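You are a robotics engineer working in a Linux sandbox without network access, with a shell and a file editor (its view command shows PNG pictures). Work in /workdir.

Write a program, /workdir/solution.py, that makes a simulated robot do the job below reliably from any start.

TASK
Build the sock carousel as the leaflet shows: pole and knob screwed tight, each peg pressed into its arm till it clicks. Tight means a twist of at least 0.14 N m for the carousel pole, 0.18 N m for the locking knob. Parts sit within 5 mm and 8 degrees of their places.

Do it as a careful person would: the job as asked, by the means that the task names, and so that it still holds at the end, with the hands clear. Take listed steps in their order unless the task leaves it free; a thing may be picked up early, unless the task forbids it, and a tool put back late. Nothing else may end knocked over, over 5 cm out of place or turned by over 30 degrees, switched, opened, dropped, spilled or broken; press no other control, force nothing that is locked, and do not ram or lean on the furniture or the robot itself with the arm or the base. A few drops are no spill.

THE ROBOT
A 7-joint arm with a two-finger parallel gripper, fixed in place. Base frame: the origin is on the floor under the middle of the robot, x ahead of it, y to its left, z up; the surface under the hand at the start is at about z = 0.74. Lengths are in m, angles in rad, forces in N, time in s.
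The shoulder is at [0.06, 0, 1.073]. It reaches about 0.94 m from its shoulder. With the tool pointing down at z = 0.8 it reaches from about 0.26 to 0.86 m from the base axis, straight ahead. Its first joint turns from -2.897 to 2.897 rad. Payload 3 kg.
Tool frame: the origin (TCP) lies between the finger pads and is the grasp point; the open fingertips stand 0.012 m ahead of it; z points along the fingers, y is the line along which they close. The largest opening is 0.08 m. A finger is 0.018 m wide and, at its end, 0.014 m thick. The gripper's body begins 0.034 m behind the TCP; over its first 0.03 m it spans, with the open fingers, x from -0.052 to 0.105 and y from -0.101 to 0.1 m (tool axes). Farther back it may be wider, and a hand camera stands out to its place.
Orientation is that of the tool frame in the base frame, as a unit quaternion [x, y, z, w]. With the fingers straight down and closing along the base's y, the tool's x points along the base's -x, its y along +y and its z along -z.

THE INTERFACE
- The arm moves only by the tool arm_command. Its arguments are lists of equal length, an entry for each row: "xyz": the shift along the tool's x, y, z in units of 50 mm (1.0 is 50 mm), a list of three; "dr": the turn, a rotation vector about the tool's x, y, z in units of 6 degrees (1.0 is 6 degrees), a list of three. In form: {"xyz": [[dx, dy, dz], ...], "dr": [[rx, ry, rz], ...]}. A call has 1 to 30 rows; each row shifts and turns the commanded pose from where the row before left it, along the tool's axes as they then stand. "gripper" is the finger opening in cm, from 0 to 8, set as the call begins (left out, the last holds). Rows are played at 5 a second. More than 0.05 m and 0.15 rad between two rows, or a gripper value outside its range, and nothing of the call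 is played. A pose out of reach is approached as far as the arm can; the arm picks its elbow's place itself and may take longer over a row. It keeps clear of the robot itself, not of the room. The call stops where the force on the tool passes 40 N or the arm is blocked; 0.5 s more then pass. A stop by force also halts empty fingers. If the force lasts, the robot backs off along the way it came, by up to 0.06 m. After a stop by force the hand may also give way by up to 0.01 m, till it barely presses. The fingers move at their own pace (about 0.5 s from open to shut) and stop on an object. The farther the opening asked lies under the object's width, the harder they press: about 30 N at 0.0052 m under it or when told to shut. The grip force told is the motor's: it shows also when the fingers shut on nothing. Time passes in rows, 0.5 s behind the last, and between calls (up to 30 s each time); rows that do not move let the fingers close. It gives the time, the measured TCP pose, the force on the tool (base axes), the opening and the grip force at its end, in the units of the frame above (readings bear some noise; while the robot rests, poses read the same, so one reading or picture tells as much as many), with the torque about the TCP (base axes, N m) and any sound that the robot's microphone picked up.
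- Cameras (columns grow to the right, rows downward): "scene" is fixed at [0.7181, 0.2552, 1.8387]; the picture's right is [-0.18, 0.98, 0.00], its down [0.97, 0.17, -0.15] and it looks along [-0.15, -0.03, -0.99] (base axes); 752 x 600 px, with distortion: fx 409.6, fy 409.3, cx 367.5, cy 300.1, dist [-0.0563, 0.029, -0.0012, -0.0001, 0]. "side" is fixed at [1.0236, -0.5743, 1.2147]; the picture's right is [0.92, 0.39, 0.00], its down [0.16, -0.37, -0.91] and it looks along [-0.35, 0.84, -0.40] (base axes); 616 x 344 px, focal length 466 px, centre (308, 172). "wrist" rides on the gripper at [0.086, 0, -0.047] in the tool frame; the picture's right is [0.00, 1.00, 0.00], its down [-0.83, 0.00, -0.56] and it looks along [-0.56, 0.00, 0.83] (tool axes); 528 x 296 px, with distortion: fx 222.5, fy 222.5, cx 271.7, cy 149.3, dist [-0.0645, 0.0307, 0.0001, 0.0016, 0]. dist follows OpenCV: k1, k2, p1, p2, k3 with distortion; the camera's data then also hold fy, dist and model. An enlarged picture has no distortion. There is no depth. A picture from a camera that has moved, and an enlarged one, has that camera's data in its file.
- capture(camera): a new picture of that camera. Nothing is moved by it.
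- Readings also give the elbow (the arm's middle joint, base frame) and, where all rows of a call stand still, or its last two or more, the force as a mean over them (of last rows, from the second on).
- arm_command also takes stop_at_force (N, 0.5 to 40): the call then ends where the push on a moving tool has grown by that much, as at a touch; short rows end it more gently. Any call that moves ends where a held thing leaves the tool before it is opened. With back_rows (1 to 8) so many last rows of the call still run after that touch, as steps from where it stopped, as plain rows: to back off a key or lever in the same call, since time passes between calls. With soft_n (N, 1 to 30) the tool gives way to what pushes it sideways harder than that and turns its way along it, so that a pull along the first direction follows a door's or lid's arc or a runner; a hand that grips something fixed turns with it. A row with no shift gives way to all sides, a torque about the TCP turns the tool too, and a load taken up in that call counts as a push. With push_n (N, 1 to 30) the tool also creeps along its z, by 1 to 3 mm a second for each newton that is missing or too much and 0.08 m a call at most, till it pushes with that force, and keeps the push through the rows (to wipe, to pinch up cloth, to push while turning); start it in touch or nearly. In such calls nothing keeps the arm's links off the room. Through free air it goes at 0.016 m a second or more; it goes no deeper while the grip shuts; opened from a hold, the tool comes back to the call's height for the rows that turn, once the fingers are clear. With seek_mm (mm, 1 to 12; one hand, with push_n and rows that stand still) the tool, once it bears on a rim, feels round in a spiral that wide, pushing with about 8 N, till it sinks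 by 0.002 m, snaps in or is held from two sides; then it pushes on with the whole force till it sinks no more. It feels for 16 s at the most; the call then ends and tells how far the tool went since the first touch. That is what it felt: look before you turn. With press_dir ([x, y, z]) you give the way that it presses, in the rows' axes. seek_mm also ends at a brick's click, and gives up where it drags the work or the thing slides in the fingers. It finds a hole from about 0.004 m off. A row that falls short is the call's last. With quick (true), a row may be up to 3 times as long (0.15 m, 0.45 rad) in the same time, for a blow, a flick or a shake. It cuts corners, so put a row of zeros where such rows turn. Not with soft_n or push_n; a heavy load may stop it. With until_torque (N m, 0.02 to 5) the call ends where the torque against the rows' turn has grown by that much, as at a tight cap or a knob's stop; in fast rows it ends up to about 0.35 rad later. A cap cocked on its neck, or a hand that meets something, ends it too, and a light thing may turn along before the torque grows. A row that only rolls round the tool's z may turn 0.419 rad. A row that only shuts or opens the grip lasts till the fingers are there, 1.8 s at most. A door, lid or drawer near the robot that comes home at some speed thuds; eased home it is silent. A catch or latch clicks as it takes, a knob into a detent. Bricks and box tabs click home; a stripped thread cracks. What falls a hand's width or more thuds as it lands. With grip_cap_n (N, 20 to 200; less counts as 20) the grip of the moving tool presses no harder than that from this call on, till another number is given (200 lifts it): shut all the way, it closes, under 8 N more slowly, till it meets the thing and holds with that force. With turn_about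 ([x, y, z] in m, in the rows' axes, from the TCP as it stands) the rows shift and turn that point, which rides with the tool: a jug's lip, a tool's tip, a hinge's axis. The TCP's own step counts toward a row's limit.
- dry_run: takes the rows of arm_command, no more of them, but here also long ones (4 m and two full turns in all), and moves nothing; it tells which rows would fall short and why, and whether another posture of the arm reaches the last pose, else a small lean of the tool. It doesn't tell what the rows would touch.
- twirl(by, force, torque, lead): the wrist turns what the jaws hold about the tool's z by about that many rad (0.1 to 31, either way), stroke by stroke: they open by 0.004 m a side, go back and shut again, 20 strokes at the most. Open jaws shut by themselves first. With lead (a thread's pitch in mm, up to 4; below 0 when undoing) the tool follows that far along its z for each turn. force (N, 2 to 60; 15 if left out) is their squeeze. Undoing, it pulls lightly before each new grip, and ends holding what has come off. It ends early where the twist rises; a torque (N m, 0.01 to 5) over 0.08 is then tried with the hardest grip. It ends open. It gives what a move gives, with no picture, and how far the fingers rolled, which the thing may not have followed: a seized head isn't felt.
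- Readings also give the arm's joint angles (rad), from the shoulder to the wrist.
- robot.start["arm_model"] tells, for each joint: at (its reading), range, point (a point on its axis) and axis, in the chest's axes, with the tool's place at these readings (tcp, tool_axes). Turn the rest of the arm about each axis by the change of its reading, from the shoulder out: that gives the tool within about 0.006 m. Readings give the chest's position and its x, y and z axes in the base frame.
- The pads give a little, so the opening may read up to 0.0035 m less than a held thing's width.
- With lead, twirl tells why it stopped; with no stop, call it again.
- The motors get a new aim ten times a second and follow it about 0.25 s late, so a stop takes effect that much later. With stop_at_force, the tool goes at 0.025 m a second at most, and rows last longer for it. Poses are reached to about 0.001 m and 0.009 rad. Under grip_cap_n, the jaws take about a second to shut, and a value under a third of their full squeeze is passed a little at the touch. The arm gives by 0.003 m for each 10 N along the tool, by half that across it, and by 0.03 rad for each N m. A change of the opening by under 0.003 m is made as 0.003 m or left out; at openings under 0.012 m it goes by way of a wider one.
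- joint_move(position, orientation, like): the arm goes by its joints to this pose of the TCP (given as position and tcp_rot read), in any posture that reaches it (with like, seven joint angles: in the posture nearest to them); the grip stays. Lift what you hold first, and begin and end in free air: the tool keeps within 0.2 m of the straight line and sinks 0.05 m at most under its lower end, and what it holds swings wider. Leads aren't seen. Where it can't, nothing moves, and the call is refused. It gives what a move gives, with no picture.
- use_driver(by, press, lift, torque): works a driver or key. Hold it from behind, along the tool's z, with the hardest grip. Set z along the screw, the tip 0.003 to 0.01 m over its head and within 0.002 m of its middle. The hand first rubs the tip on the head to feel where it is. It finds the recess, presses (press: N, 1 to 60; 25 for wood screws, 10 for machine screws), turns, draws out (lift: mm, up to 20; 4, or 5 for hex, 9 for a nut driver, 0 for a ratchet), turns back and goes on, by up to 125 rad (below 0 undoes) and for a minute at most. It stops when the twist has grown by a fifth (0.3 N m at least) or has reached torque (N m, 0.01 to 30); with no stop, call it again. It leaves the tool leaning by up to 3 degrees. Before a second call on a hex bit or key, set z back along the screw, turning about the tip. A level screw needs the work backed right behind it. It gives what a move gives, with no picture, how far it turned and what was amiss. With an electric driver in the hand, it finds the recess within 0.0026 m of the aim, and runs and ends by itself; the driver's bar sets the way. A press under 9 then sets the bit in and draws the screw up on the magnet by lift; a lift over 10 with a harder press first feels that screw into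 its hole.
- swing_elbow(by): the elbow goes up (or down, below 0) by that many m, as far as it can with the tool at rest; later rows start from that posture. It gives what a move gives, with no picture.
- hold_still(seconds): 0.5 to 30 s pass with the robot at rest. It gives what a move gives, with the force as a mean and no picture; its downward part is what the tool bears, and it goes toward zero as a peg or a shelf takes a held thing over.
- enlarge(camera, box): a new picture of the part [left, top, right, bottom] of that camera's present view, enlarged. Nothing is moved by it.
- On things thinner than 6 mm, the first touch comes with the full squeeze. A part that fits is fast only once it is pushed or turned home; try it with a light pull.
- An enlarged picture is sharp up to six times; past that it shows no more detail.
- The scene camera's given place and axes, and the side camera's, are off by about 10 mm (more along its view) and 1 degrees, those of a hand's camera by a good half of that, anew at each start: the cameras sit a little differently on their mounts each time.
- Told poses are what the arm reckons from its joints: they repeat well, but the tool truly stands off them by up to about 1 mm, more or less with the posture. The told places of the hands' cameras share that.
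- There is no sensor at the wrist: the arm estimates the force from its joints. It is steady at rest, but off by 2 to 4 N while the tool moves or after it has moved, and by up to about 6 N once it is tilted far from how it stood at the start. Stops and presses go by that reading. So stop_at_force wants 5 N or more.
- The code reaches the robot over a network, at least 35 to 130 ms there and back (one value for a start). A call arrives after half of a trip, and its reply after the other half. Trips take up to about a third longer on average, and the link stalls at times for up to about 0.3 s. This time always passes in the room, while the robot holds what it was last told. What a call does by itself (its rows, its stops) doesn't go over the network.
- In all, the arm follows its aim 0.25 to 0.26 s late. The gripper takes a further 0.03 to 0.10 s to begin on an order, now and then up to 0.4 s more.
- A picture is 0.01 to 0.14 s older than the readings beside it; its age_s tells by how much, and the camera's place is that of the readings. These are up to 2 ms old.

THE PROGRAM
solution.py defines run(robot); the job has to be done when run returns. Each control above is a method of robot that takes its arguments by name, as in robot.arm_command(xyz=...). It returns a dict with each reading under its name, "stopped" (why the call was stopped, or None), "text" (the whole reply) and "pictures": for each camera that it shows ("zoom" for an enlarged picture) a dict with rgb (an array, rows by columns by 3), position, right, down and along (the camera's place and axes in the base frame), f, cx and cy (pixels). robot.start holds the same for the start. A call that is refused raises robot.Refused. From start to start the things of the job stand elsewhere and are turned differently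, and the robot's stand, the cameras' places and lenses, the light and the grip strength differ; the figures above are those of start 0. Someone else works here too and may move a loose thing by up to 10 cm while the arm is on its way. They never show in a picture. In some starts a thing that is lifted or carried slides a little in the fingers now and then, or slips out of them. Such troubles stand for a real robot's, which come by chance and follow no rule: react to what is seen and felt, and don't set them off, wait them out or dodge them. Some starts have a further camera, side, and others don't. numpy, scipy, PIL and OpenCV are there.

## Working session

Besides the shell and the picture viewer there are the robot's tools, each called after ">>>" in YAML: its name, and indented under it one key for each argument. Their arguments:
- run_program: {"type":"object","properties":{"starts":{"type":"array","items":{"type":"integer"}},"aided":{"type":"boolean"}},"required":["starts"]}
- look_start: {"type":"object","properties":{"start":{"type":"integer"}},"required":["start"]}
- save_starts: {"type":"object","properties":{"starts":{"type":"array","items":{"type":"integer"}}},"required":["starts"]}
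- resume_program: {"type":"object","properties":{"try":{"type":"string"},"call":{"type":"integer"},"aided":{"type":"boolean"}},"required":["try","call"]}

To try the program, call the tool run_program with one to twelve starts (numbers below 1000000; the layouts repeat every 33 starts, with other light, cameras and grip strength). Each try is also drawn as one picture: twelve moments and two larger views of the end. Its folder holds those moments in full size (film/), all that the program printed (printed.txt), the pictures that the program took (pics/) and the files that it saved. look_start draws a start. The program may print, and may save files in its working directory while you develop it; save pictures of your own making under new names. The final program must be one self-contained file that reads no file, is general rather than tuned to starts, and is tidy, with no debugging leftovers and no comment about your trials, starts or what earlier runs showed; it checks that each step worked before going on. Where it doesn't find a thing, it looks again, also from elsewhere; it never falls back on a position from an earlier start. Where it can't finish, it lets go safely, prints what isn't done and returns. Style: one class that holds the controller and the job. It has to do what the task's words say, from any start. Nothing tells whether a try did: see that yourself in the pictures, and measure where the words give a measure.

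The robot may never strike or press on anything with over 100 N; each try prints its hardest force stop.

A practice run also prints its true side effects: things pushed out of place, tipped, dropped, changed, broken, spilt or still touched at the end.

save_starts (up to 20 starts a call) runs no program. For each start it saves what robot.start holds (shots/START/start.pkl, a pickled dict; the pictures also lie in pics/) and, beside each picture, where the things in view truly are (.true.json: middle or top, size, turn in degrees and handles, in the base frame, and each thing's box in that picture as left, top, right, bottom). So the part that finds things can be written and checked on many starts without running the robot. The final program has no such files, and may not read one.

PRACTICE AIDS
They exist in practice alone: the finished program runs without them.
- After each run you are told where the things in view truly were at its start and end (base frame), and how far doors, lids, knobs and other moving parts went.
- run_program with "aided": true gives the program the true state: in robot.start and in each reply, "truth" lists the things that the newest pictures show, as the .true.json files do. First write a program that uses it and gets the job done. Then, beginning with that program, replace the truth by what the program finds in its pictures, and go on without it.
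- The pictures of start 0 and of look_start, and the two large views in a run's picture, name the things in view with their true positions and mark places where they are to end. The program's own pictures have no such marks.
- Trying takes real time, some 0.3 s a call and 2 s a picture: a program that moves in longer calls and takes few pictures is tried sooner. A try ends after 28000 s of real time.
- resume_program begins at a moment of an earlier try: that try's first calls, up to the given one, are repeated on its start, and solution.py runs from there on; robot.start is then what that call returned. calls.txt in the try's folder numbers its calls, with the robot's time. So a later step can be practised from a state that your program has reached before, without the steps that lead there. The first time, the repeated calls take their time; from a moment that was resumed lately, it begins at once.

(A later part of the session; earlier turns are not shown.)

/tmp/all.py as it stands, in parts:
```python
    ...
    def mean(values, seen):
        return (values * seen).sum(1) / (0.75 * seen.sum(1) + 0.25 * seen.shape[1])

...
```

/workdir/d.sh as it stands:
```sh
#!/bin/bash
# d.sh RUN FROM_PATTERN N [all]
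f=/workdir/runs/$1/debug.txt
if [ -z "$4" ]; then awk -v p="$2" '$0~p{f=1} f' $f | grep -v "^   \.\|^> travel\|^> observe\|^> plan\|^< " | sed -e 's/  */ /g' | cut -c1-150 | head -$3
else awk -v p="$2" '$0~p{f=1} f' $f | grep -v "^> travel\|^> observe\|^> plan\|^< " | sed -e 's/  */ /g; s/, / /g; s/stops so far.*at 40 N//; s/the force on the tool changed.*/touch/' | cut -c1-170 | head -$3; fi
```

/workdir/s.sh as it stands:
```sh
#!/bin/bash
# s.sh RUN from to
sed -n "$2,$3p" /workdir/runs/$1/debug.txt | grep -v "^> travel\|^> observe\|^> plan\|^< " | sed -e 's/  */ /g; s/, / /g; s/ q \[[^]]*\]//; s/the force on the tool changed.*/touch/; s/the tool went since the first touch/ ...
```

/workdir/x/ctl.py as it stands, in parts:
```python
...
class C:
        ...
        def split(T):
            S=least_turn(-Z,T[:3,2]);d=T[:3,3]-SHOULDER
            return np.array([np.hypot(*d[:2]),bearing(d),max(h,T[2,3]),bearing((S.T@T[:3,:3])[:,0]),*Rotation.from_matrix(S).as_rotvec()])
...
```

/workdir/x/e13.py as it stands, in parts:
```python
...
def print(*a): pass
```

>>> run_program:
  starts: [0,7,18,5,17,4]

```text
start 0: the program ran to its end; ended at 1140 s after 463 calls; force stops 0; side effects: none; picture: runs/027_start0/film.png
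truly, at the start (base frame, m): weighted carousel foot middle [0.609, 0.243, 0.761], turned -83.0 degrees; slotted hub middle [0.846, 0.159, 0.764], turned 114.0 degrees; carousel arm middle [0.318, 0.336, 0.755], turned -30.0 degrees; carousel arm middle [0.346, 0.384, 0.755], turned -30.0 degrees; carousel arm middle [0.374, 0.433, 0.755], turned -30.0 degrees; carousel arm middle [0.403, 0.481, 0.755], turned -30.0 degrees; carousel arm middle [0.431, 0.529, 0.755], turned -30.0 degrees; carousel pole middle [0.923, 0.125, 0.759], turned -148.0 degrees; locking knob middle [0.859, 0.041, 0.76], turned -36.0 degrees; swivel peg middle [0.717, 0.033, 0.777], turned -36.0 degrees; swivel peg middle [0.758, 0.003, 0.777], turned -36.0 degrees; swivel peg middle [0.916, 0.002, 0.752], turned -105.0 degrees; swivel peg middle [0.865, -0.028, 0.752], turned 61.0 degrees; swivel peg middle [0.947, 0.05, 0.752], turned -22.0 degrees; green arm tray middle [0.374, 0.433, 0.746], turned -30.0 degrees
truly, at the end (base frame, m): weighted carousel foot middle [0.608, 0.243, 0.761], turned -84.0 degrees; slotted hub middle [0.608, 0.243, 0.91], turned -1.0 degrees; carousel arm middle [0.542, 0.292, 0.904], turned 144.0 degrees; carousel arm middle [0.633, 0.165, 0.904], turned -72.0 degrees; carousel arm middle [0.542, 0.195, 0.904], turned -144.0 degrees; carousel arm middle [0.69, 0.243, 0.904], turned 0.0 degrees; carousel arm middle [0.634, 0.321, 0.904], turned 72.0 degrees; carousel pole middle [0.608, 0.243, 0.856], turned -46.0 degrees; locking knob middle [0.608, 0.243, 0.933], turned 98.0 degrees; swivel peg middle [0.651, 0.373, 0.885], turned -36.0 degrees; swivel peg middle [0.745, 0.243, 0.885], turned 22.0 degrees; swivel peg middle [0.498, 0.324, 0.885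], turned 59.0 degrees; swivel peg middle [0.497, 0.163, 0.885], turned -61.0 degrees; swivel peg middle [0.65, 0.113, 0.885], turned -54.0 degrees; green peg tray middle [0.861, 0.058, 0.767], turned -36.0 degrees
The carousel is built.
t 1140 cpu 201 0

start 7: the program ran to its end; ended at 958 s after 417 calls; force stops 0; side effects: none; picture: runs/027_start7/film.png
truly, at the start (base frame, m): weighted carousel foot middle [0.484, 0.411, 0.761], turned 4.0 degrees; slotted hub middle [0.716, 0.292, 0.764], turned 85.0 degrees; carousel arm middle [0.179, 0.394, 0.755], turned -33.0 degrees; carousel arm middle [0.21, 0.441, 0.755], turned -33.0 degrees; carousel arm middle [0.24, 0.488, 0.755], turned -33.0 degrees; carousel arm middle [0.271, 0.535, 0.755], turned -33.0 degrees; carousel arm middle [0.302, 0.582, 0.755], turned -33.0 degrees; carousel pole middle [0.843, 0.233, 0.83], turned -36.0 degrees; locking knob middle [0.755, 0.176, 0.76], turned 33.0 degrees; swivel peg middle [0.585, 0.167, 0.777], turned -36.0 degrees; swivel peg middle [0.625, 0.137, 0.777], turned -36.0 degrees; swivel peg middle [0.802, 0.121, 0.752], turned -144.0 degrees; swivel peg middle [0.84, 0.172, 0.752], turned -141.0 degrees; swivel peg middle [0.72, 0.039, 0.752], turned -35.0 degrees; green arm tray middle [0.24, 0.488, 0.746], turned -33.0 degrees
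truly, at the end (base frame, m): weighted carousel foot middle [0.484, 0.411, 0.761], turned 3.0 degrees; slotted hub middle [0.484, 0.411, 0.91], turned -137.0 degrees; carousel arm middle [0.519, 0.337, 0.904], turned -65.0 degrees; carousel arm middle [0.425, 0.354, 0.904], turned -136.0 degrees; carousel arm middle [0.566, 0.423, 0.904], turned 8.0 degrees; carousel arm middle [0.412, 0.45, 0.904], turned 152.0 degrees; carousel arm middle [0.5, 0.492, 0.904], turned 79.0 degrees; carousel pole middle [0.484, 0.411, 0.856], turned 173.0 degrees; locking knob middle [0.484, 0.411, 0.933], turned -70.0 degrees; swivel peg middle [0.619, 0.431, 0.885], turned 134.0 degrees; swivel peg middle [0.51, 0.545, 0.885], turned -31.0 degrees; swivel peg middle [0.364, 0.476, 0.885], turned 124.0 degrees; swivel peg middle [0.542, 0.287, 0.885], turned -29.0 degrees; swivel peg middle [0.385, 0.316, 0.885], turned -24.0 degrees
The carousel is built.
t 957 cpu 101 0

start 18: the program ran to its end; ended at 1165 s after 482 calls; force stops 0; side effects: none; picture: runs/027_start18/film.png
truly, at the start (base frame, m): weighted carousel foot middle [0.576, 0.136, 0.761], turned 119.0 degrees; slotted hub middle [0.752, 0.024, 0.764], turned -139.0 degrees; carousel arm middle [0.308, 0.236, 0.755], turned -55.0 degrees; carousel arm middle [0.354, 0.268, 0.755], turned -55.0 degrees; carousel arm middle [0.4, 0.3, 0.755], turned -55.0 degrees; carousel arm middle [0.445, 0.333, 0.755], turned -55.0 degrees; carousel arm middle [0.491, 0.365, 0.755], turned -55.0 degrees; carousel pole middle [0.853, -0.104, 0.76], turned -70.0 degrees; locking knob middle [0.755, -0.148, 0.76], turned 137.0 degrees; swivel peg middle [0.602, -0.102, 0.777], turned -47.0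 degrees; swivel peg middle [0.637, -0.139, 0.777], turned -47.0 degrees; swivel peg middle [0.654, -0.201, 0.757], turned 44.0 degrees; swivel peg middle [0.931, -0.172, 0.749], turned 159.0 degrees; swivel peg middle [0.773, -0.082, 0.752], turned 164.0 degrees; green arm tray middle [0.4, 0.3, 0.746], turned -55.0 degrees; green peg tray middle [0.747, -0.103, 0.767], turned -47.0 degrees
truly, at the end (base frame, m): weighted carousel foot middle [0.501, 0.101, 0.761], turned 82.0 degrees; slotted hub middle [0.501, 0.101, 0.91], turned 60.0 degrees; carousel arm middle [0.426, 0.068, 0.904], turned -156.0 degrees; carousel arm middle [0.51, 0.019, 0.904], turned -83.0 degrees; carousel arm middle [0.582, 0.084, 0.904], turned -11.0 degrees; carousel arm middle [0.445, 0.161, 0.904], turned 133.0 degrees; carousel arm middle [0.542, 0.172, 0.904], turned 60.0 degrees; carousel pole middle [0.501, 0.101, 0.856], turned -48.0 degrees; locking knob middle [0.501, 0.101, 0.933], turned 19.0 degrees; swivel peg middle [0.569, 0.219, 0.885], turned -124.0 degrees; swivel peg middle [0.635, 0.074, 0.885], turned 127.0 degrees; swivel peg middle [0.376, 0.046, 0.885], turned -65.0 degrees; swivel peg middle [0.408, 0.201, 0.885], turned 95.0 degrees; swivel peg middle [0.517, -0.035, 0.885], turned -2.0 degrees
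The carousel is built.
t 1164 cpu 257 2 calibrate@22: the views of the foot do not agree; pick@345: the hub is not in the fingers

start 5: the program ran to its end; ended at 104 s after 44 calls; force stops 2, the hardest at 59 N; side effects: none; picture: runs/027_start5/film.png
truly, at the start (base frame, m): weighted carousel foot middle [0.581, 0.304, 0.761], turned 55.0 degrees; slotted hub middle [0.809, 0.149, 0.764], turned 135.0 degrees; carousel arm middle [0.287, 0.369, 0.755], turned -22.0 degrees; carousel arm middle [0.309, 0.421, 0.755], turned -22.0 degrees; carousel arm middle [0.33, 0.473, 0.755], turned -22.0 degrees; carousel arm middle [0.351, 0.525, 0.755], turned -22.0 degrees; carousel arm middle [0.372, 0.577, 0.755], turned -22.0 degrees; carousel pole middle [0.961, 0.075, 0.83], turned -132.0 degrees; locking knob middle [0.893, 0.032, 0.76], turned -71.0 degrees; swivel peg middle [0.689, 0.048, 0.777], turned -38.0 degrees; swivel peg middle [0.729, 0.017, 0.777], turned -38.0 degrees; swivel peg middle [0.84, -0.023, 0.752], turned 147.0 degrees; swivel peg middle [0.794, 0.035, 0.752], turned 61.0 degrees; swivel peg middle [0.839, -0.075, 0.752], turned 95.0 degrees; green peg tray middle [0.833, 0.07, 0.767], turned -38.0 degrees
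truly, at the end (base frame, m): weighted carousel foot middle [0.583, 0.307, 0.761], turned 48.0 degrees; slotted hub middle [0.809, 0.149, 0.764], turned 135.0 degrees; carousel arm middle [0.287, 0.369, 0.755], turned -22.0 degrees; carousel arm middle [0.309, 0.421, 0.755], turned -22.0 degrees; carousel arm middle [0.33, 0.473, 0.755], turned -22.0 degrees; carousel arm middle [0.351, 0.525, 0.755], turned -22.0 degrees; carousel arm middle [0.372, 0.577, 0.755], turned -22.0 degrees; carousel pole middle [0.583, 0.307, 0.861], turned 34.0 degrees; locking knob middle [0.893, 0.032, 0.76], turned -71.0 degrees; swivel peg middle [0.689, 0.048, 0.777], turned -38.0 degrees; swivel peg middle [0.729, 0.017, 0.777], turned -38.0 degrees; swivel peg middle [0.84, -0.023, 0.752], turned 147.0 degrees; swivel peg middle [0.794, 0.035, 0.752], turned 61.0 degrees; swivel peg middle [0.839, -0.075, 0.752], turned 95.0 degrees; green arm tray middle [0.33, 0.473, 0.746], turned -22.0 degrees; leaflet middle [0.97, 0.359, 0.873], turned -31.0 degrees
The carousel is not finished, for there is nowhere to put the pole. Still to be fitted: pole, hub, arm, arm, arm, arm, arm, knob, peg, peg, peg, peg, peg.
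t 104 cpu 470 14 insert@62: the hand was stopped on its way; insert@65: the hand was stopped on its way; travel@70: the hand met something; put_down@70: there is nowhere to put the pole

start 17: the program ran to its end; ended at 1040 s after 442 calls; force stops 0; side effects: none; picture: runs/027_start17/film.png
truly, at the start (base frame, m): weighted carousel foot middle [0.472, 0.352, 0.761], turned -48.0 degrees; slotted hub middle [0.744, 0.26, 0.764], turned -30.0 degrees; carousel arm middle [0.206, 0.389, 0.755], turned -27.0 degrees; carousel arm middle [0.231, 0.439, 0.755], turned -27.0 degrees; carousel arm middle [0.256, 0.489, 0.755], turned -27.0 degrees; carousel arm middle [0.281, 0.539, 0.755], turned -27.0 degrees; carousel arm middle [0.306, 0.589, 0.755], turned -27.0 degrees; carousel pole middle [0.836, 0.193, 0.759], turned 110.0 degrees; locking knob middle [0.805, 0.132, 0.76], turned -12.0 degrees; swivel peg middle [0.605, 0.121, 0.777], turned -30.0 degrees; swivel peg middle [0.648, 0.096, 0.777], turned -30.0 degrees; swivel peg middle [0.721, 0.153, 0.752], turned 71.0 degrees; swivel peg middle [0.843, 0.063, 0.749], turned -19.0 degrees; swivel peg middle [0.778, 0.02, 0.777], turned -30.0 degrees; green peg tray middle [0.744, 0.162, 0.767], turned -30.0 degrees
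truly, at the end (base frame, m): weighted carousel foot middle [0.472, 0.352, 0.761], turned -49.0 degrees; slotted hub middle [0.471, 0.352, 0.91], turned 71.0 degrees; carousel arm middle [0.554, 0.349, 0.904], turned -2.0 degrees; carousel arm middle [0.493, 0.272, 0.904], turned -75.0 degrees; carousel arm middle [0.406, 0.402, 0.904], turned 143.0 degrees; carousel arm middle [0.404, 0.305, 0.904], turned -145.0 degrees; carousel arm middle [0.499, 0.429, 0.904], turned 70.0 degrees; carousel pole middle [0.472, 0.352, 0.856], turned -20.0 degrees; locking knob middle [0.472, 0.352, 0.933], turned -162.0 degrees; swivel peg middle [0.608, 0.348, 0.885], turned 16.0 degrees; swivel peg middle [0.518, 0.48, 0.885], turned 129.0 degrees; swivel peg middle [0.508, 0.22, 0.885], turned -20.0 degrees; swivel peg middle [0.36, 0.273, 0.885], turned 54.0 degrees; swivel peg middle [0.363, 0.435, 0.885], turned 105.0 degrees
The carousel is built.
t 1040 cpu 166 2 travel@359: the arm is not in the fingers; pick@930: the peg is not in the fingers

start 4: the program ran to its end; ended at 1130 s after 442 calls; force stops 0; side effects: none; picture: runs/027_start4/film.png
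truly, at the start (base frame, m): weighted carousel foot middle [0.479, 0.314, 0.761], turned -95.0 degrees; slotted hub middle [0.684, 0.193, 0.764], turned 63.0 degrees; carousel arm middle [0.146, 0.358, 0.755], turned -40.0 degrees; carousel arm middle [0.182, 0.401, 0.755], turned -40.0 degrees; carousel arm middle [0.218, 0.444, 0.755], turned -40.0 degrees; carousel arm middle [0.254, 0.487, 0.755], turned -40.0 degrees; carousel arm middle [0.29, 0.529, 0.755], turned -40.0 degrees; carousel pole middle [0.745, 0.12, 0.759], turned 38.0 degrees; locking knob middle [0.655, 0.078, 0.76], turned -113.0 degrees; swivel peg middle [0.524, 0.094, 0.777], turned -33.0 degrees; swivel peg middle [0.566, 0.067, 0.777], turned -33.0 degrees; swivel peg middle [0.731, -0.016, 0.76], turned -128.0 degrees; swivel peg middle [0.687, 0.004, 0.752], turned -72.0 degrees; swivel peg middle [0.757, 0.025, 0.759], turned -138.0 degrees; green arm tray middle [0.218, 0.444, 0.746], turned -40.0 degrees
truly, at the end (base frame, m): weighted carousel foot middle [0.437, 0.377, 0.761], turned -95.0 degrees; slotted hub middle [0.436, 0.377, 0.91], turned 75.0 degrees; carousel arm middle [0.372, 0.327, 0.904], turned -143.0 degrees; carousel arm middle [0.463, 0.3, 0.904], turned -72.0 degrees; carousel arm middle [0.368, 0.423, 0.904], turned 147.0 degrees; carousel arm middle [0.519, 0.382, 0.904], turned 3.0 degrees; carousel arm middle [0.457, 0.458, 0.904], turned 76.0 degrees; carousel pole middle [0.437, 0.377, 0.856], turned 4.0 degrees; locking knob middle [0.437, 0.377, 0.933], turned 6.0 degrees; swivel peg middle [0.573, 0.385, 0.885], turned -16.0 degrees; swivel peg middle [0.47, 0.51, 0.885], turned -170.0 degrees; swivel peg middle [0.48, 0.248, 0.885], turned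 40.0 degrees; swivel peg middle [0.328, 0.294, 0.885], turned -110.0 degrees; swivel peg middle [0.322, 0.453, 0.885], turned 80.0 degrees
The carousel is built.
t 1130 cpu 207 3 calibrate@26: the views of the foot do not agree; insert@734: the arm is not seen in its place; travel@1082: the peg is not in the fingers
```

```bash
cd /workdir; ./d.sh 027_start5 "> attach pole" 60 a; ls runs/027_start5
```

```text
> attach pole
> pick pole
 plan pole [960. 75. 818.] c1.1 slant 45 lean 0 w12 o26 2 in_hand [-107.8 0.1 107.2]
 .23 43.3 [ 779.7 72. 1035.7] F [-0.7 -0.3 -0.3] Mz 0.04 o 0.0263 q [0.0 0.4 0.1 1.9 -0.2 0.4 -2.9]
 .24 45.6 [960.9 75.1 956.4] F [-2.9 1.8 0.6] Mz -0.16 o 0.0263 q [0.1 1.1 0.0 1.0 -0.2 0.3 -2.9]
look 10
 fit peg tray [10] match [0.98] n 146 [-3. -0.1 -0. ] [-0. 0. -0.1 -0. ] at [828.2 69. 740. ] tilt 0.0
 fit pole [10] match [1.] n 42 [-0.2 -0.1 0. ] [-0.1 0.3 -0. -0. ] at [959.3 74.5 744. ] tilt 0.4
 plan pole [960. 75. 818.] c0.7 slant 45 lean 0 w12 o26 2 in_hand [-108.3 0.3 106.7]
 .26 47.1 [960. 75.1 956.6] F [-1.2 1.4 1.3] Mz -0.18 o 0.0263 q [0.1 1.1 0.0 1.0 -0.2 0.3 -2.9]
 .27 50.1 [960.8 75. 895.9] F [-0.8 0.8 -0.5] Mz 0.12 o 0.0263 q [0.1 1.2 -0.0 0.9 -0.2 0.3 -2.9]
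 .28 51.1 [960.7 74.6 895.8] F [-0.2 0.9 -0.1] Mz 0.12 o 0.0117 q [0.1 1.2 -0.0 0.9 -0.2 0.3 -2.9]
 .29 54.1 [960.5 74.9 956.2] F [-2.5 0.5 -0.1] Mz -0.24 o 0.006 q [0.1 1.1 0.0 1.0 -0.2 0.3 -2.9]
> insert
 .30 59.8 [580.9 304.6 955.1] F [-3.8 -0.8 17.2] Mz 0.23 o 0.0062 q [1.0 0.8 -0.4 1.4 -0.2 1.7 -0.7]
look 11
look 12
 fit pole [11 12] match [0.5 0.62] n 55 [-0.1 0.1 0. ] [ 0.3 0.7 -2.5 -0. ] at [581.4 298.3 803.3] tilt 2.5
 fit pole [11 12] match [0.55 0.75] n 53 [-2.6 1.5 -0.2] [ 0.2 0.4 -3.1 -0. ] at [580.5 297.8 800.6] tilt 3.0
 fit foot [11] match [1.] n 106 [ 0.2 1.4 -0.3] [-0. -0. 0. 0.] at [580.6 305.3 739.7] tilt 0.0
 .33 60.9 [580.9 305.4 950.5] F [-2.4 -1.6 21.8] Mz 0.29 o 0.0065 q [1.0 0.7 -0.4 1.4 -0.2 1.6 -0.7]
look 13
look 14
 fit pole [13 14] match [0.06 0.56] n 34 [0.5 0.7 0.1] [-0.1 -0.2 2.5 0. ] at [583.6 319.1 799.3] tilt 5.5
 fit pole [13 14] match [0.69 0.65] n 62 [0.1 3.3 0.2] [ 0. 0.1 -2.7 0. ] at [580.3 304.1 796.3] tilt 0.2
 fit foot [13] match [1.] n 109 [-0.1 -0. -0.3] [-0. -0. -0. -0.] at [580.6 305.3 739.4] tilt 0.0
 .36 62.3 [580.9 305.6 950.2] F [-1.5 -2.7 4.5] Mz 0.11 o 0.0065 q [1.0 0.7 -0.4 1.4 -0.2 1.6 -0.7] stopped in row 1: the force on the tool passed its limit at 47 N (the 
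! insert RuntimeError('the hand was stopped on its way')
@ 36 advance pole 1
> attach pole
> insert
 .37 64.0 [581.9 306.5 950.3] F [-3.3 -5.1 6.2] Mz 0.0 o 0.0065 q [0.9 0.8 -0.4 1.2 -0.0 1.8 -0.5]
look 15
look 16
 fit pole [15 16] match [0.05 0.39] n 40 [ 0.4 0.7 -0.1] [ 0. 0.1 1.9 -0. ] at [587.5 316.7 798.8] tilt 4.6
 fit pole [15 16] match [0.72 0.67] n 57 [ 1.3 2.5 -0.1] [ 0.1 0.2 -2.5 -0. ] at [580.8 305. 797.6] tilt 0.2
 fit foot [15] match [0.97] n 118 [ 0.5 0.8 -0.2] [ 0. -0. 0. 0.] at [581. 306.1 739.2] tilt 0.0
 .40 65.1 [582.2 306.7 950.2] F [-10.4 -10.3 25.0] Mz 0.03 o 0.0064 q [0.9 0.8 -0.4 1.2 -0.0 1.8 -0.5]
! insert RuntimeError('the hand was stopped on its way')
@ 40 advance pole 2
> attach pole
> insert
 .41 70.3 [584.6 306.7 956.7] F [0.1 -2.0 -0.3] Mz -0.33 o 0.0064 q [0.7 0.8 -0.5 1.3 0.7 1.8 0.4] stopped in row 21: the force on the tool passed its limit at 59 N (the 
! travel RuntimeError('the hand met something')
@ 41 advance pole 3
> attach pole
> put_down False
! put_down RuntimeError('there is nowhere to put the pole')
@ 41 advance pole 4
> attach pole
> put_down False
! put_down RuntimeError('there is nowhere to put the pole')
@ 41 advance pole 5
> attach pole
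> put_down False
! put_down RuntimeError('there is nowhere to put the pole')
@ 41 advance pole 6
> attach pole
> put_down False
! put_down RuntimeError('there is nowhere to put the pole')
calls.txt
debug.txt
film
film.png
log.pkl
pics
printed.txt
snaps.pkl
solution.py
```

```bash
cd /workdir && for r in 18 17 4; do for n in $(grep -n "^! .*not in the fingers" runs/027_start$r/debug.txt | cut -d: -f1); do echo "== $r"; ./s.sh 027_start$r $((n-7)) $((n+45)) | grep -v "fit peg tray\|^look\|^@\|> attach\|> pick\|> view" | awk '/^!/{f=1} !f||!/^ \./' | grep -v "fit.*match \[\(0\.[89]\|1\.\)" | head -12; done; done
```

```text
== 18
 plan hub [752. 23. 761.] c0.4 slant 0 lean 0 w24 o38 2 in_hand [-0.4 0. 43.5]
 .138 339.6 [751.8 23.2 848.6] F [0.9 1.2 -0.9] Mz 0.14 o 0.0377
 .139 342.6 [751.7 22.8 788. ] F [-0.2 1.3 1.6] Mz -0.09 o 0.0377
 .140 343.5 [751.7 22.9 788. ] F [0.5 1.6 1.6] Mz -0.11 o 0.0223
 .141 345.3 [751.8 22.5 821.2] F [1.3 1.2 0.2] Mz -0.24 o 0.0 stopped in row 4: the held thing left the tool; the commanded pose is now the measured one
! pick RuntimeError('the hub is not in the fingers')
 fit peg [15 28] match [0.77 0.87] n 41 [-0.7 0.3 -0.1] [0.2 0.2 0.6 0.2] at [ 936.1 -145.3 745.4] tilt 82.8
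 found hub [753.4 21.9 759.8] tilt 0 merit 1.83
 plan hub [753. 22. 760.] c0.4 slant 0 lean 0 w24 o38 2 in_hand [-0. 0. 43.5]
 plan hub [752. 23. 761.] c0.4 slant 0 lean 0 w24 o38 2 in_hand [-0.5 0. 43.5]
> insert
== 17
 .172 355.0 [251.8 552.9 758. ] F [-0.1 1.3 1.5] Mz 0.18 o 0.021
 .173 356.0 [251.6 552.8 757.6] F [-0.7 0.4 2.5] Mz 0.12 o 0.0069
 .174 358.9 [251.4 552.9 817.9] F [-1.5 1.0 -0.1] Mz -0.01 o 0.0071
> insert
 .175 359.9 [251.7 552.4 827.7] F [-0.9 0.8 0.5] Mz -0.12 o 0.0 stopped in row 1: the held thing left the tool; the commanded pose is now the measured one
! travel RuntimeError('the arm is not in the fingers')
 plan arm [253. 490. 753.] c0.7 slant 0 lean 0 w7 o21 2 in_hand [-50. 0.2 13.9]
 found arm [273.1 554.6 752.6] tilt 0 merit 1.76
 plan arm [253. 490. 753.] c0.4 slant 0 lean 0 w7 o21 2 in_hand [-50.1 0.2 13.8]
> insert
 fit hub [47] match [0.] n 1 [-0. 0. 0.] [ 0. -0. 0. 0.] at [470.7 352.5 891.9] tilt 0.1
> release
== 17
 plan peg [839. 56. 750.] c4.6 slant 0 lean 0 w24 o38 rough stage 2 in_hand [ -0. -47.5 23.3]
 .394 925.3 [835.4 46.6 829.6] F [-1.5 0.7 0.5] Mz -0.12 o 0.038
 .395 928.2 [835. 47.2 769.3] F [-1.4 1.5 0.5] Mz 0.17 o 0.038
 .396 929.1 [835.4 46.5 770.7] F [-0.6 0.7 3.3] Mz 0.04 o 0.0115
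 .397 930.4 [835.5 46.8 790.6] F [-1.6 1.0 0.9] Mz -0.11 o 0.0 stopped in row 3: the held thing left the tool; the commanded pose is now the measured one
! pick RuntimeError('the peg is not in the fingers')
 found peg [892.7 71.4 749.5] tilt 82 merit 1.70
 plan peg [893. 71. 750.] c4.0 slant 15 lean 0 w60 o74 rough stage 2 in_hand [ -0.5 -30. 10.4]
 fit peg [85 86] match [0.76 0.96] n 103 [0.1 0. 0.2] [ 0.2 2.9 -0.3 -24.4] at [893.4 108.4 748.8] tilt 85.0
 plan peg [893. 71. 752.] c3.7 slant 15 lean 0 w60 o74 rough stage 2 in_hand [ -0.5 -30. 10.4]
> put_down
> release
== 4
 .409 1072.4 [680.9 29.8 765.4] F [0.9 1.3 0.0] Mz 0.06 o 0.042
 .410 1073.8 [680.6 31.3 766.4] F [-0.7 2.3 2.5] Mz -0.09 o 0.0196
 .411 1077.6 [688. 53. 836.6] F [-0.3 -1.2 1.0] Mz -0.22 o 0.0194
> put_down
 .412 1082.8 [662.1 145.1 895.3] F [0.7 -0.1 -1.6] Mz 0.02 o 0.0 heard: thud stopped in row 23: the held thing left the tool; the commanded pose is now the measured one
! travel RuntimeError('the peg is not in the fingers')
 found peg [673. 77.4 753.7] tilt 82 merit 1.94
 plan peg [673. 77. 754.] c1.3 slant 45 lean 0 w22 o36 2 in_hand [31.4 -0. 47.4]
 fit peg [87 88] match [0.65 1. ] n 102 [-0. -0.3 1.2] [-3. 2.1 0.3 -1.4] at [647.6 50. 751.2] tilt 84.8
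 plan peg [672. 79. 755.] c1.1 slant 45 lean 0 w22 o36 2 in_hand [33.3 0. 45.9]
> insert
 fit arm [90] match [0.78] n 139 [-0.1 0.1 -0. ] [-0. -0. -0. 0.] at [437.2 377.2 894.4] tilt 1.1
```

```bash
cd /workdir && cat lv.py; cat src/40_vision.py
```

```text
from dset import *
# usage: lv.py RUN n n RUN n ...  -> views with their fits ('12r' = raw)
ims=[]
for a in sys.argv[1:]:
    if '_' in a: L=pickle.load(open(f'runs/{a}/log.pkl','rb'));continue
    n=int(a.rstrip('r'));v=revive(L[n]['view']);last={}
    for k,T,m in v.fits: last[(k,tuple(np.round(apply(T,SHAPES[k].cloud.mean(0))/.03)))]=(k,T,m)
    ims.append(draw(v,[] if 'r' in a else [(SHAPES[k],T) for k,T,m in last.values()],1,f'{n}'))
sheet(ims,min(len(ims),3 if len(ims)!=4 else 2))

# ---------------------------------------------------------------- pictures

def make_view(picture):
    """A picture as a pinhole view, with the pose that the robot tells for its camera."""
    rgb = np.ascontiguousarray(picture['rgb'])
    f, cx, cy = picture['f'], picture['cx'] - 0.5, picture['cy'] - 0.5
    if picture.get('dist') is not None:
        K = np.array([[f, 0, cx], [0, picture.get('fy', f), cy], [0, 0, 1]])
        rgb = cv2.undistort(rgb, K, np.array(picture['dist'], float), None, np.array([[f, 0, cx], [0, f, cy], [0, 0, 1]]))
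    u, _, vt = np.linalg.svd(np.array([picture['right'], picture['down'], picture['along']]).T)
    return Record(rgb=rgb, smooth=cv2.GaussianBlur(rgb.astype(np.float32), (0, 0), 0.8), f=f, centre=np.array([cx, cy]),
                  size=np.array(rgb.shape[1::-1]), told=pose(picture['position'], u @ vt))


def pixels(view, points):
    """Where points, given in the camera's axes, show in the picture."""
    return view.f * points[..., :2] / np.maximum(points[..., 2:], 1e-3) + view.centre


def rays(view, where):
    """The directions, in the camera's axes, in which pixels look."""
    xy = (np.asarray(where, float) - view.centre) / view.f
    return np.concatenate([xy, np.ones(xy.shape[:-1] + (1,))], -1)


def sample(image, where):
    where = where.astype(np.float32)
    return cv2.remap(image, where[..., 0], where[..., 1], cv2.INTER_LINEAR, borderMode=cv2.BORDER_REPLICATE)


def tint(rgb, colour):
    """How strongly colours lean towards pink, blue or green, whatever their brightness."""
    r, g, b = np.moveaxis(np.asarray(rgb, np.float32), -1, 0)
    lean = {'pink': r - g, 'blue': b - r, 'green': g - (r + b) / 2}[colour]
    return lean / (r + g + b + 30)


def first_hit(shape, T, directions):
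    """How far along each ray from the origin the shape at pose T is met (infinite for a miss)."""
    eye = inverse(T)[:3, 3]
    directions = directions @ T[:3, :3]
    units = unit(directions)
    nearest = np.full(len(directions), np.inf)
    for piece in shape.pieces:
        near = np.linalg.norm(np.cross(units, piece.middle - eye), axis=1) < piece.radius
        if near.any():
            height = piece.faces[:, :3] @ eye + piece.faces[:, 3]
            rate = directions[near] @ piece.faces[:, :3].T
            t = -height / np.where(np.abs(rate) < 1e-12, 1e-12, rate)
            enter = np.where(rate < 0, t, -np.inf).max(1)
            leave = np.where(rate >= 0, t, np.inf).min(1)
            nearest[near] = np.minimum(nearest[near], np.where((enter < leave) & (leave > 0), enter, np.inf))
    return nearest


def spread_along(edges, view, T, step):
    """Points every step pixels along edges, with the picture's normals to the right of their way."""
    ends = pixels(view, apply(T, edges))
    way = ends[:, 1] - ends[:, 0]
    lengths = np.minimum(np.linalg.norm(way, axis=1), 3000) + 1e-9
    total = np.cumsum(lengths)
    at = np.arange(step / 2, total[-1], step)
    k = np.searchsorted(total, at)
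    part = 1 - (total[k] - at) / lengths[k]
    return edges[k, 0] + part[:, None] * (edges[k, 1] - edges[k, 0]), unit(way[k]) @ np.array([[0, 1], [-1, 0]])


def expected_edges(shape, T, view, others=(), step=5):
    """Points of the shape (at T in the camera's axes) where the picture should show an edge."""
    points, normals, sharp = [np.zeros((0, 3))], [np.zeros((0, 2))], [np.zeros(0, bool)]
    face_on = inverse(T)[2, 3] > shape.corners[:, 2].max() and len(shape.rims)
    if face_on:
        p, n = spread_along(shape.rims, view, T, step)
        free = first_hit(shape, T, apply(T, p)) > 0.985
        points, normals, sharp = [p[free]], [n[free]], [np.ones(free.sum(), bool)]
    if shape.outlined or not face_on:
        for piece in shape.pieces:
            flat = pixels(view, apply(T, piece.corners)).astype(np.float32)
            loop = piece.corners[cv2.convexHull(flat, clockwise=True, returnPoints=False)[:, 0]]
            p, n = spread_along(rim(loop), view, T, step)
            free = np.isinf(first_hit(shape, T, rays(view, pixels(view, apply(T, p)) + 2 * n)))
            points, normals, sharp = points + [p[free]], normals + [n[free]], sharp + [np.zeros(free.sum(), bool)]
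    points, normals, sharp = np.vstack(points), np.vstack(normals), np.concatenate(sharp)
    seen = apply(T, points)
    where = pixels(view, seen)
    keep = np.all((where > 4) & (where < view.size - 5), axis=1) & (seen[:, 2] > 0.02)
    for other, at in others:
        for offset in (-3, 3):
            if keep.any():
                depth = first_hit(other, at, rays(view, where[keep] + offset * normals[keep]))
                alike = other.colour == shape.colour == 'pink'
                keep[keep] = np.isinf(depth) if alike else depth > seen[keep, 2] - 2 * MM
    return points[keep], normals[keep], sharp[keep]


def edge_profiles(view, where, normals, sharp, colour, reach):
    """How much the picture looks like the expected edge at each pixel's step along the normals."""
    steps = np.arange(-reach - 3, reach + 4)
    line = where[:, None] + steps[None, :, None] * normals[:, None]
    along = 1.2 * normals[:, None, ::-1] * (1, -1)
    colours = sum(sample(view.smooth, line + k * along) for k in (-1, 0, 1)) / 3
    light = colours.mean(-1)
    slope = np.linalg.norm(colours[:, 4:-2] - colours[:, 2:-4], axis=-1)
    wide = np.linalg.norm(colours[:, 6:] - colours[:, :-6], axis=-1)
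    strength = np.maximum(slope - 0.3 * wide, 0) / (light[:, 3:-3] + 40)
    strength = strength / (strength + 0.04)
    darker = np.clip(0.3 + 8 * (light[:, :-6] - light[:, 6:]) / (light[:, 3:-3] + 40), 0, 1)
    if colour == 'white':
        gate = np.where(sharp[:, None], np.maximum(darker, 0.4), 1.0)
    elif colour == 'black':
        gate = 1 - darker
    else:
        lean = tint(colours, colour)
        paler = np.clip((lean[:, :-6] - lean[:, 6:]) / 0.08, 0, 1)
        gate = np.where(sharp[:, None], np.maximum(darker, paler), paler)
    inside = np.all((line[:, 3:-3] > 1) & (line[:, 3:-3] < view.size - 2), axis=-1)
    return strength * gate * inside, slope


def nearest_edges(strength, slope, expected, width):
    """For each profile the offset of the best edge near the expected offset, and its strength."""
    reach = strength.shape[1] // 2
    peak = (slope[:, 1:-1] >= slope[:, :-2]) & (slope[:, 1:-1] > slope[:, 2:])
    offsets = np.arange(-reach + 1, reach)
    score = strength[:, 1:-1] * peak * np.exp(-0.5 * ((offsets - expected[:, None]) / width) ** 2)
    k = score.argmax(1) + 1
    rows = np.arange(len(k))
    a, b, c = slope[rows, k - 1], slope[rows, k], slope[rows, k + 1]
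    fine = np.clip(0.5 * (a - c) / np.minimum(a - 2 * b + c, -1e-6), -0.5, 0.5)
    return k - reach + fine, np.where(score.max(1) > 0.02, strength[rows, k], 0)


def align(sightings, place, sigma, reach, start=None):
    """Finds the parameters at which shapes best fit the edges in their views.

    sightings: (shape, view, things that may hide it) each; place(parameters): each shape's pose in its
    camera's axes; sigma: how far each parameter may be from zero; reach: how far edges are sought, in m.
    """
    sigma = np.asarray(sigma, float)
    x = np.zeros(len(sigma)) if start is None else start / sigma
    chance = np.random.default_rng(0)
    result = Record(values=x * sigma, match=0.0, matches=np.zeros(len(sightings)), count=0, error=sigma)
    for level, span in enumerate((reach, reach / 3, 0, 0)):
        poses = place(x * sigma)
        varied = [place((x + 0.01 * e) * sigma) for e in np.eye(len(x))]
        sets = []
        for k, (shape, view, others) in enumerate(sightings):
            points, normals, sharp = expected_edges(shape, poses[k], view, others)
            if len(points):
                seen = apply(poses[k], points)
                where = pixels(view, seen)
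                scale = view.f / np.median(seen[:, 2])
                steps = int(np.clip(span * scale, 0, 120)) + 5
                J = np.stack([((pixels(view, apply(v[k], points)) - where) * normals).sum(1) / 0.01 for v in varied], 1)
                strength, slope = edge_profiles(view, where, normals, sharp, shape.colour, steps)
                sets.append(Record(k=k, J=J, strength=strength, slope=slope, steps=steps,
                                   slack=np.hypot(0.7, 0.12 * MM * scale)))
        if not sets:
            return result
        dx = vote(sets, x, chance) if span else np.zeros(len(x))
        for width in (3, 2, 1.5, 1.5):
            H, g = np.eye(len(x)), -x
            for s in sets:
                offset, s.found = nearest_edges(s.strength, s.slope, s.J @ dx, 1.5 * width * s.slack)
                s.miss = (offset - s.J @ dx) / s.slack
                weight = 0.2 * s.found / (1 + (s.miss / width) ** 2) ** 2 / s.slack ** 2
                H, g = H + s.J.T @ (weight[:, None] * s.J), g + s.J.T @ (weight * offset)
            dx = np.linalg.solve(H, g)
        x = x + dx
    good = [(np.abs(s.miss) < 2) & (s.found > 0.25) for s in sets]
    for s, hits in zip(sets, good):
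        result.matches[s.k] = hits.mean()
    result.values, result.error = x * sigma, np.sqrt(np.diag(np.linalg.inv(H))) * sigma
    result.match, result.count = np.concatenate(good).mean(), sum(map(len, good))
    return result


def vote(sets, x, chance):
    """The step in the parameters that lays the most points on edges, by a narrowing random search."""
    every = max(1, sum(len(s.J) for s in sets) // 300)
    stiffness = np.eye(len(x)) + sum((s.J / s.steps).T @ (s.J / s.steps) for s in sets) * 5 / sum(len(s.J) for s in sets)
    scatter = np.linalg.cholesky(np.linalg.inv(stiffness)).T
    best = np.zeros((1, len(x)))
    for size in (1.0, 0.5, 0.25, 0.12, 0.06):
        trials = np.vstack([best, best[chance.integers(len(best), size=500)]
                            + size * chance.normal(size=(500, len(x))) @ scatter])
        score, count = np.zeros(len(trials)), 0
        for s in sets:
            blur = max(1, int(0.12 * size * s.steps))
            strength = cv2.dilate(s.strength[::every].astype(np.float32), np.ones((1, 2 * blur - 1), np.uint8))
            strength = cv2.blur(strength, (2 * blur + 1, 1))
            at = np.rint(s.J[::every] @ trials.T).astype(int) + s.steps
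            inside = (at >= 0) & (at <= 2 * s.steps)
            score += (np.take_along_axis(strength, np.clip(at, 0, 2 * s.steps), 1) * inside).sum(0)
            count += len(strength)
        best = trials[np.argsort(0.004 * ((x + trials) ** 2).sum(1) - score / count)[:12]]
    return best[0]
```

```bash
cd /workdir && cat > a1.py <<'E'
import glob,re,numpy as np,collections
np.set_printoptions(precision=2,suppress=True,linewidth=170)
S=collections.defaultdict(list)
for f in sorted(glob.glob('runs/02[567]*/debug.txt')):
    kind=None;ins=False
    for l in open(f):
        if l.startswith('> attach'): kind=l.split()[2]
        if l.startswith('> insert'): ins=True
        if l.startswith(('> release','!')): ins=False
        m=re.match(r'  fit (\w+) \[(.*?)\] match \[(.*?)\] n (\d+) \[(.*?)\] \[(.*?)\]',l)
        if ins and m and m[1]==kind:
            v=[float(x) for x in m[5].split()];w=[float(x) for x in m[6].split()];mt=np.mean([float(x) for x in m[3].split()])
            S[kind].append([mt,int(m[4]),abs(v[0]),abs(v[1]),abs(w[2])])
            if mt<.7 or max(abs(v[0]),abs(v[1]))>2.5 or abs(w[2])>5: print(f[5:16],kind,m[2],round(mt,2),m[4],v,w[2])
for k,v in S.items(): print(k,len(v));print(np.percentile(v,(0,5,50,95,100),axis=0).T)
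E
python3 a1.py; python3 lv.py 027_start5 11 12 13 14
```

```text
026_start34 arm 55 0.68 101 [0.5, -0.2, -0.3] 0.5
027_start17 peg 89 0.86 76 [2.9, 2.6, 0.0] 1.3
027_start17 peg 90 0.86 80 [2.9, 2.8, -0.0] 2.0
027_start18 knob 59 0.93 55 [2.6, -0.0, -0.1] 0.5
027_start5/ pole 11, 12 0.56 55 [-0.1, 0.1, 0.0] -2.5
027_start5/ pole 11, 12 0.65 53 [-2.6, 1.5, -0.2] -3.1
027_start5/ pole 13, 14 0.31 34 [0.5, 0.7, 0.1] 2.5
027_start5/ pole 13, 14 0.67 62 [0.1, 3.3, 0.2] -2.7
027_start5/ pole 15, 16 0.22 40 [0.4, 0.7, -0.1] 1.9
027_start5/ pole 15, 16 0.7 57 [1.3, 2.5, -0.1] -2.5
pole 42
[[  0.22   0.56   0.95   0.99   1.  ]
 [ 34.    53.1  179.5  266.95 272.  ]
 [  0.1    0.1    0.5    1.29   2.6 ]
 [  0.     0.01   0.7    1.89   3.3 ]
 [  0.     0.1    0.85   2.5    3.1 ]]
hub 34
[[  0.78   0.79   0.85   0.93   0.95]
 [150.   152.3  172.   189.05 206.  ]
 [  0.2    0.2    0.6    1.1    1.7 ]
 [  0.     0.17   0.6    1.13   1.2 ]
 [  0.     0.07   0.4    0.7    0.8 ]]
arm 172
[[  0.68   0.81   0.94   1.     1.  ]
 [ 30.    32.    97.   117.   118.  ]
 [  0.     0.     0.2    0.94   1.7 ]
 [  0.     0.     0.3    0.84   1.4 ]
 [  0.     0.     0.6    2.14   3.4 ]]
knob 34
[[ 0.85  0.87  0.93  0.97  0.99]
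 [38.   44.2  57.   70.   71.  ]
 [ 0.    0.17  1.75  2.33  2.6 ]
 [ 0.    0.2   0.6   1.73  2.  ]
 [ 0.2   0.47  1.65  2.47  2.9 ]]
peg 169
[[ 0.79  0.86  0.97  1.    1.  ]
 [24.   34.   54.   66.6  80.  ]
 [ 0.    0.    0.3   1.1   2.9 ]
 [ 0.    0.1   0.5   1.16  2.8 ]
 [ 0.    0.    0.4   1.56  2.4 ]]
```

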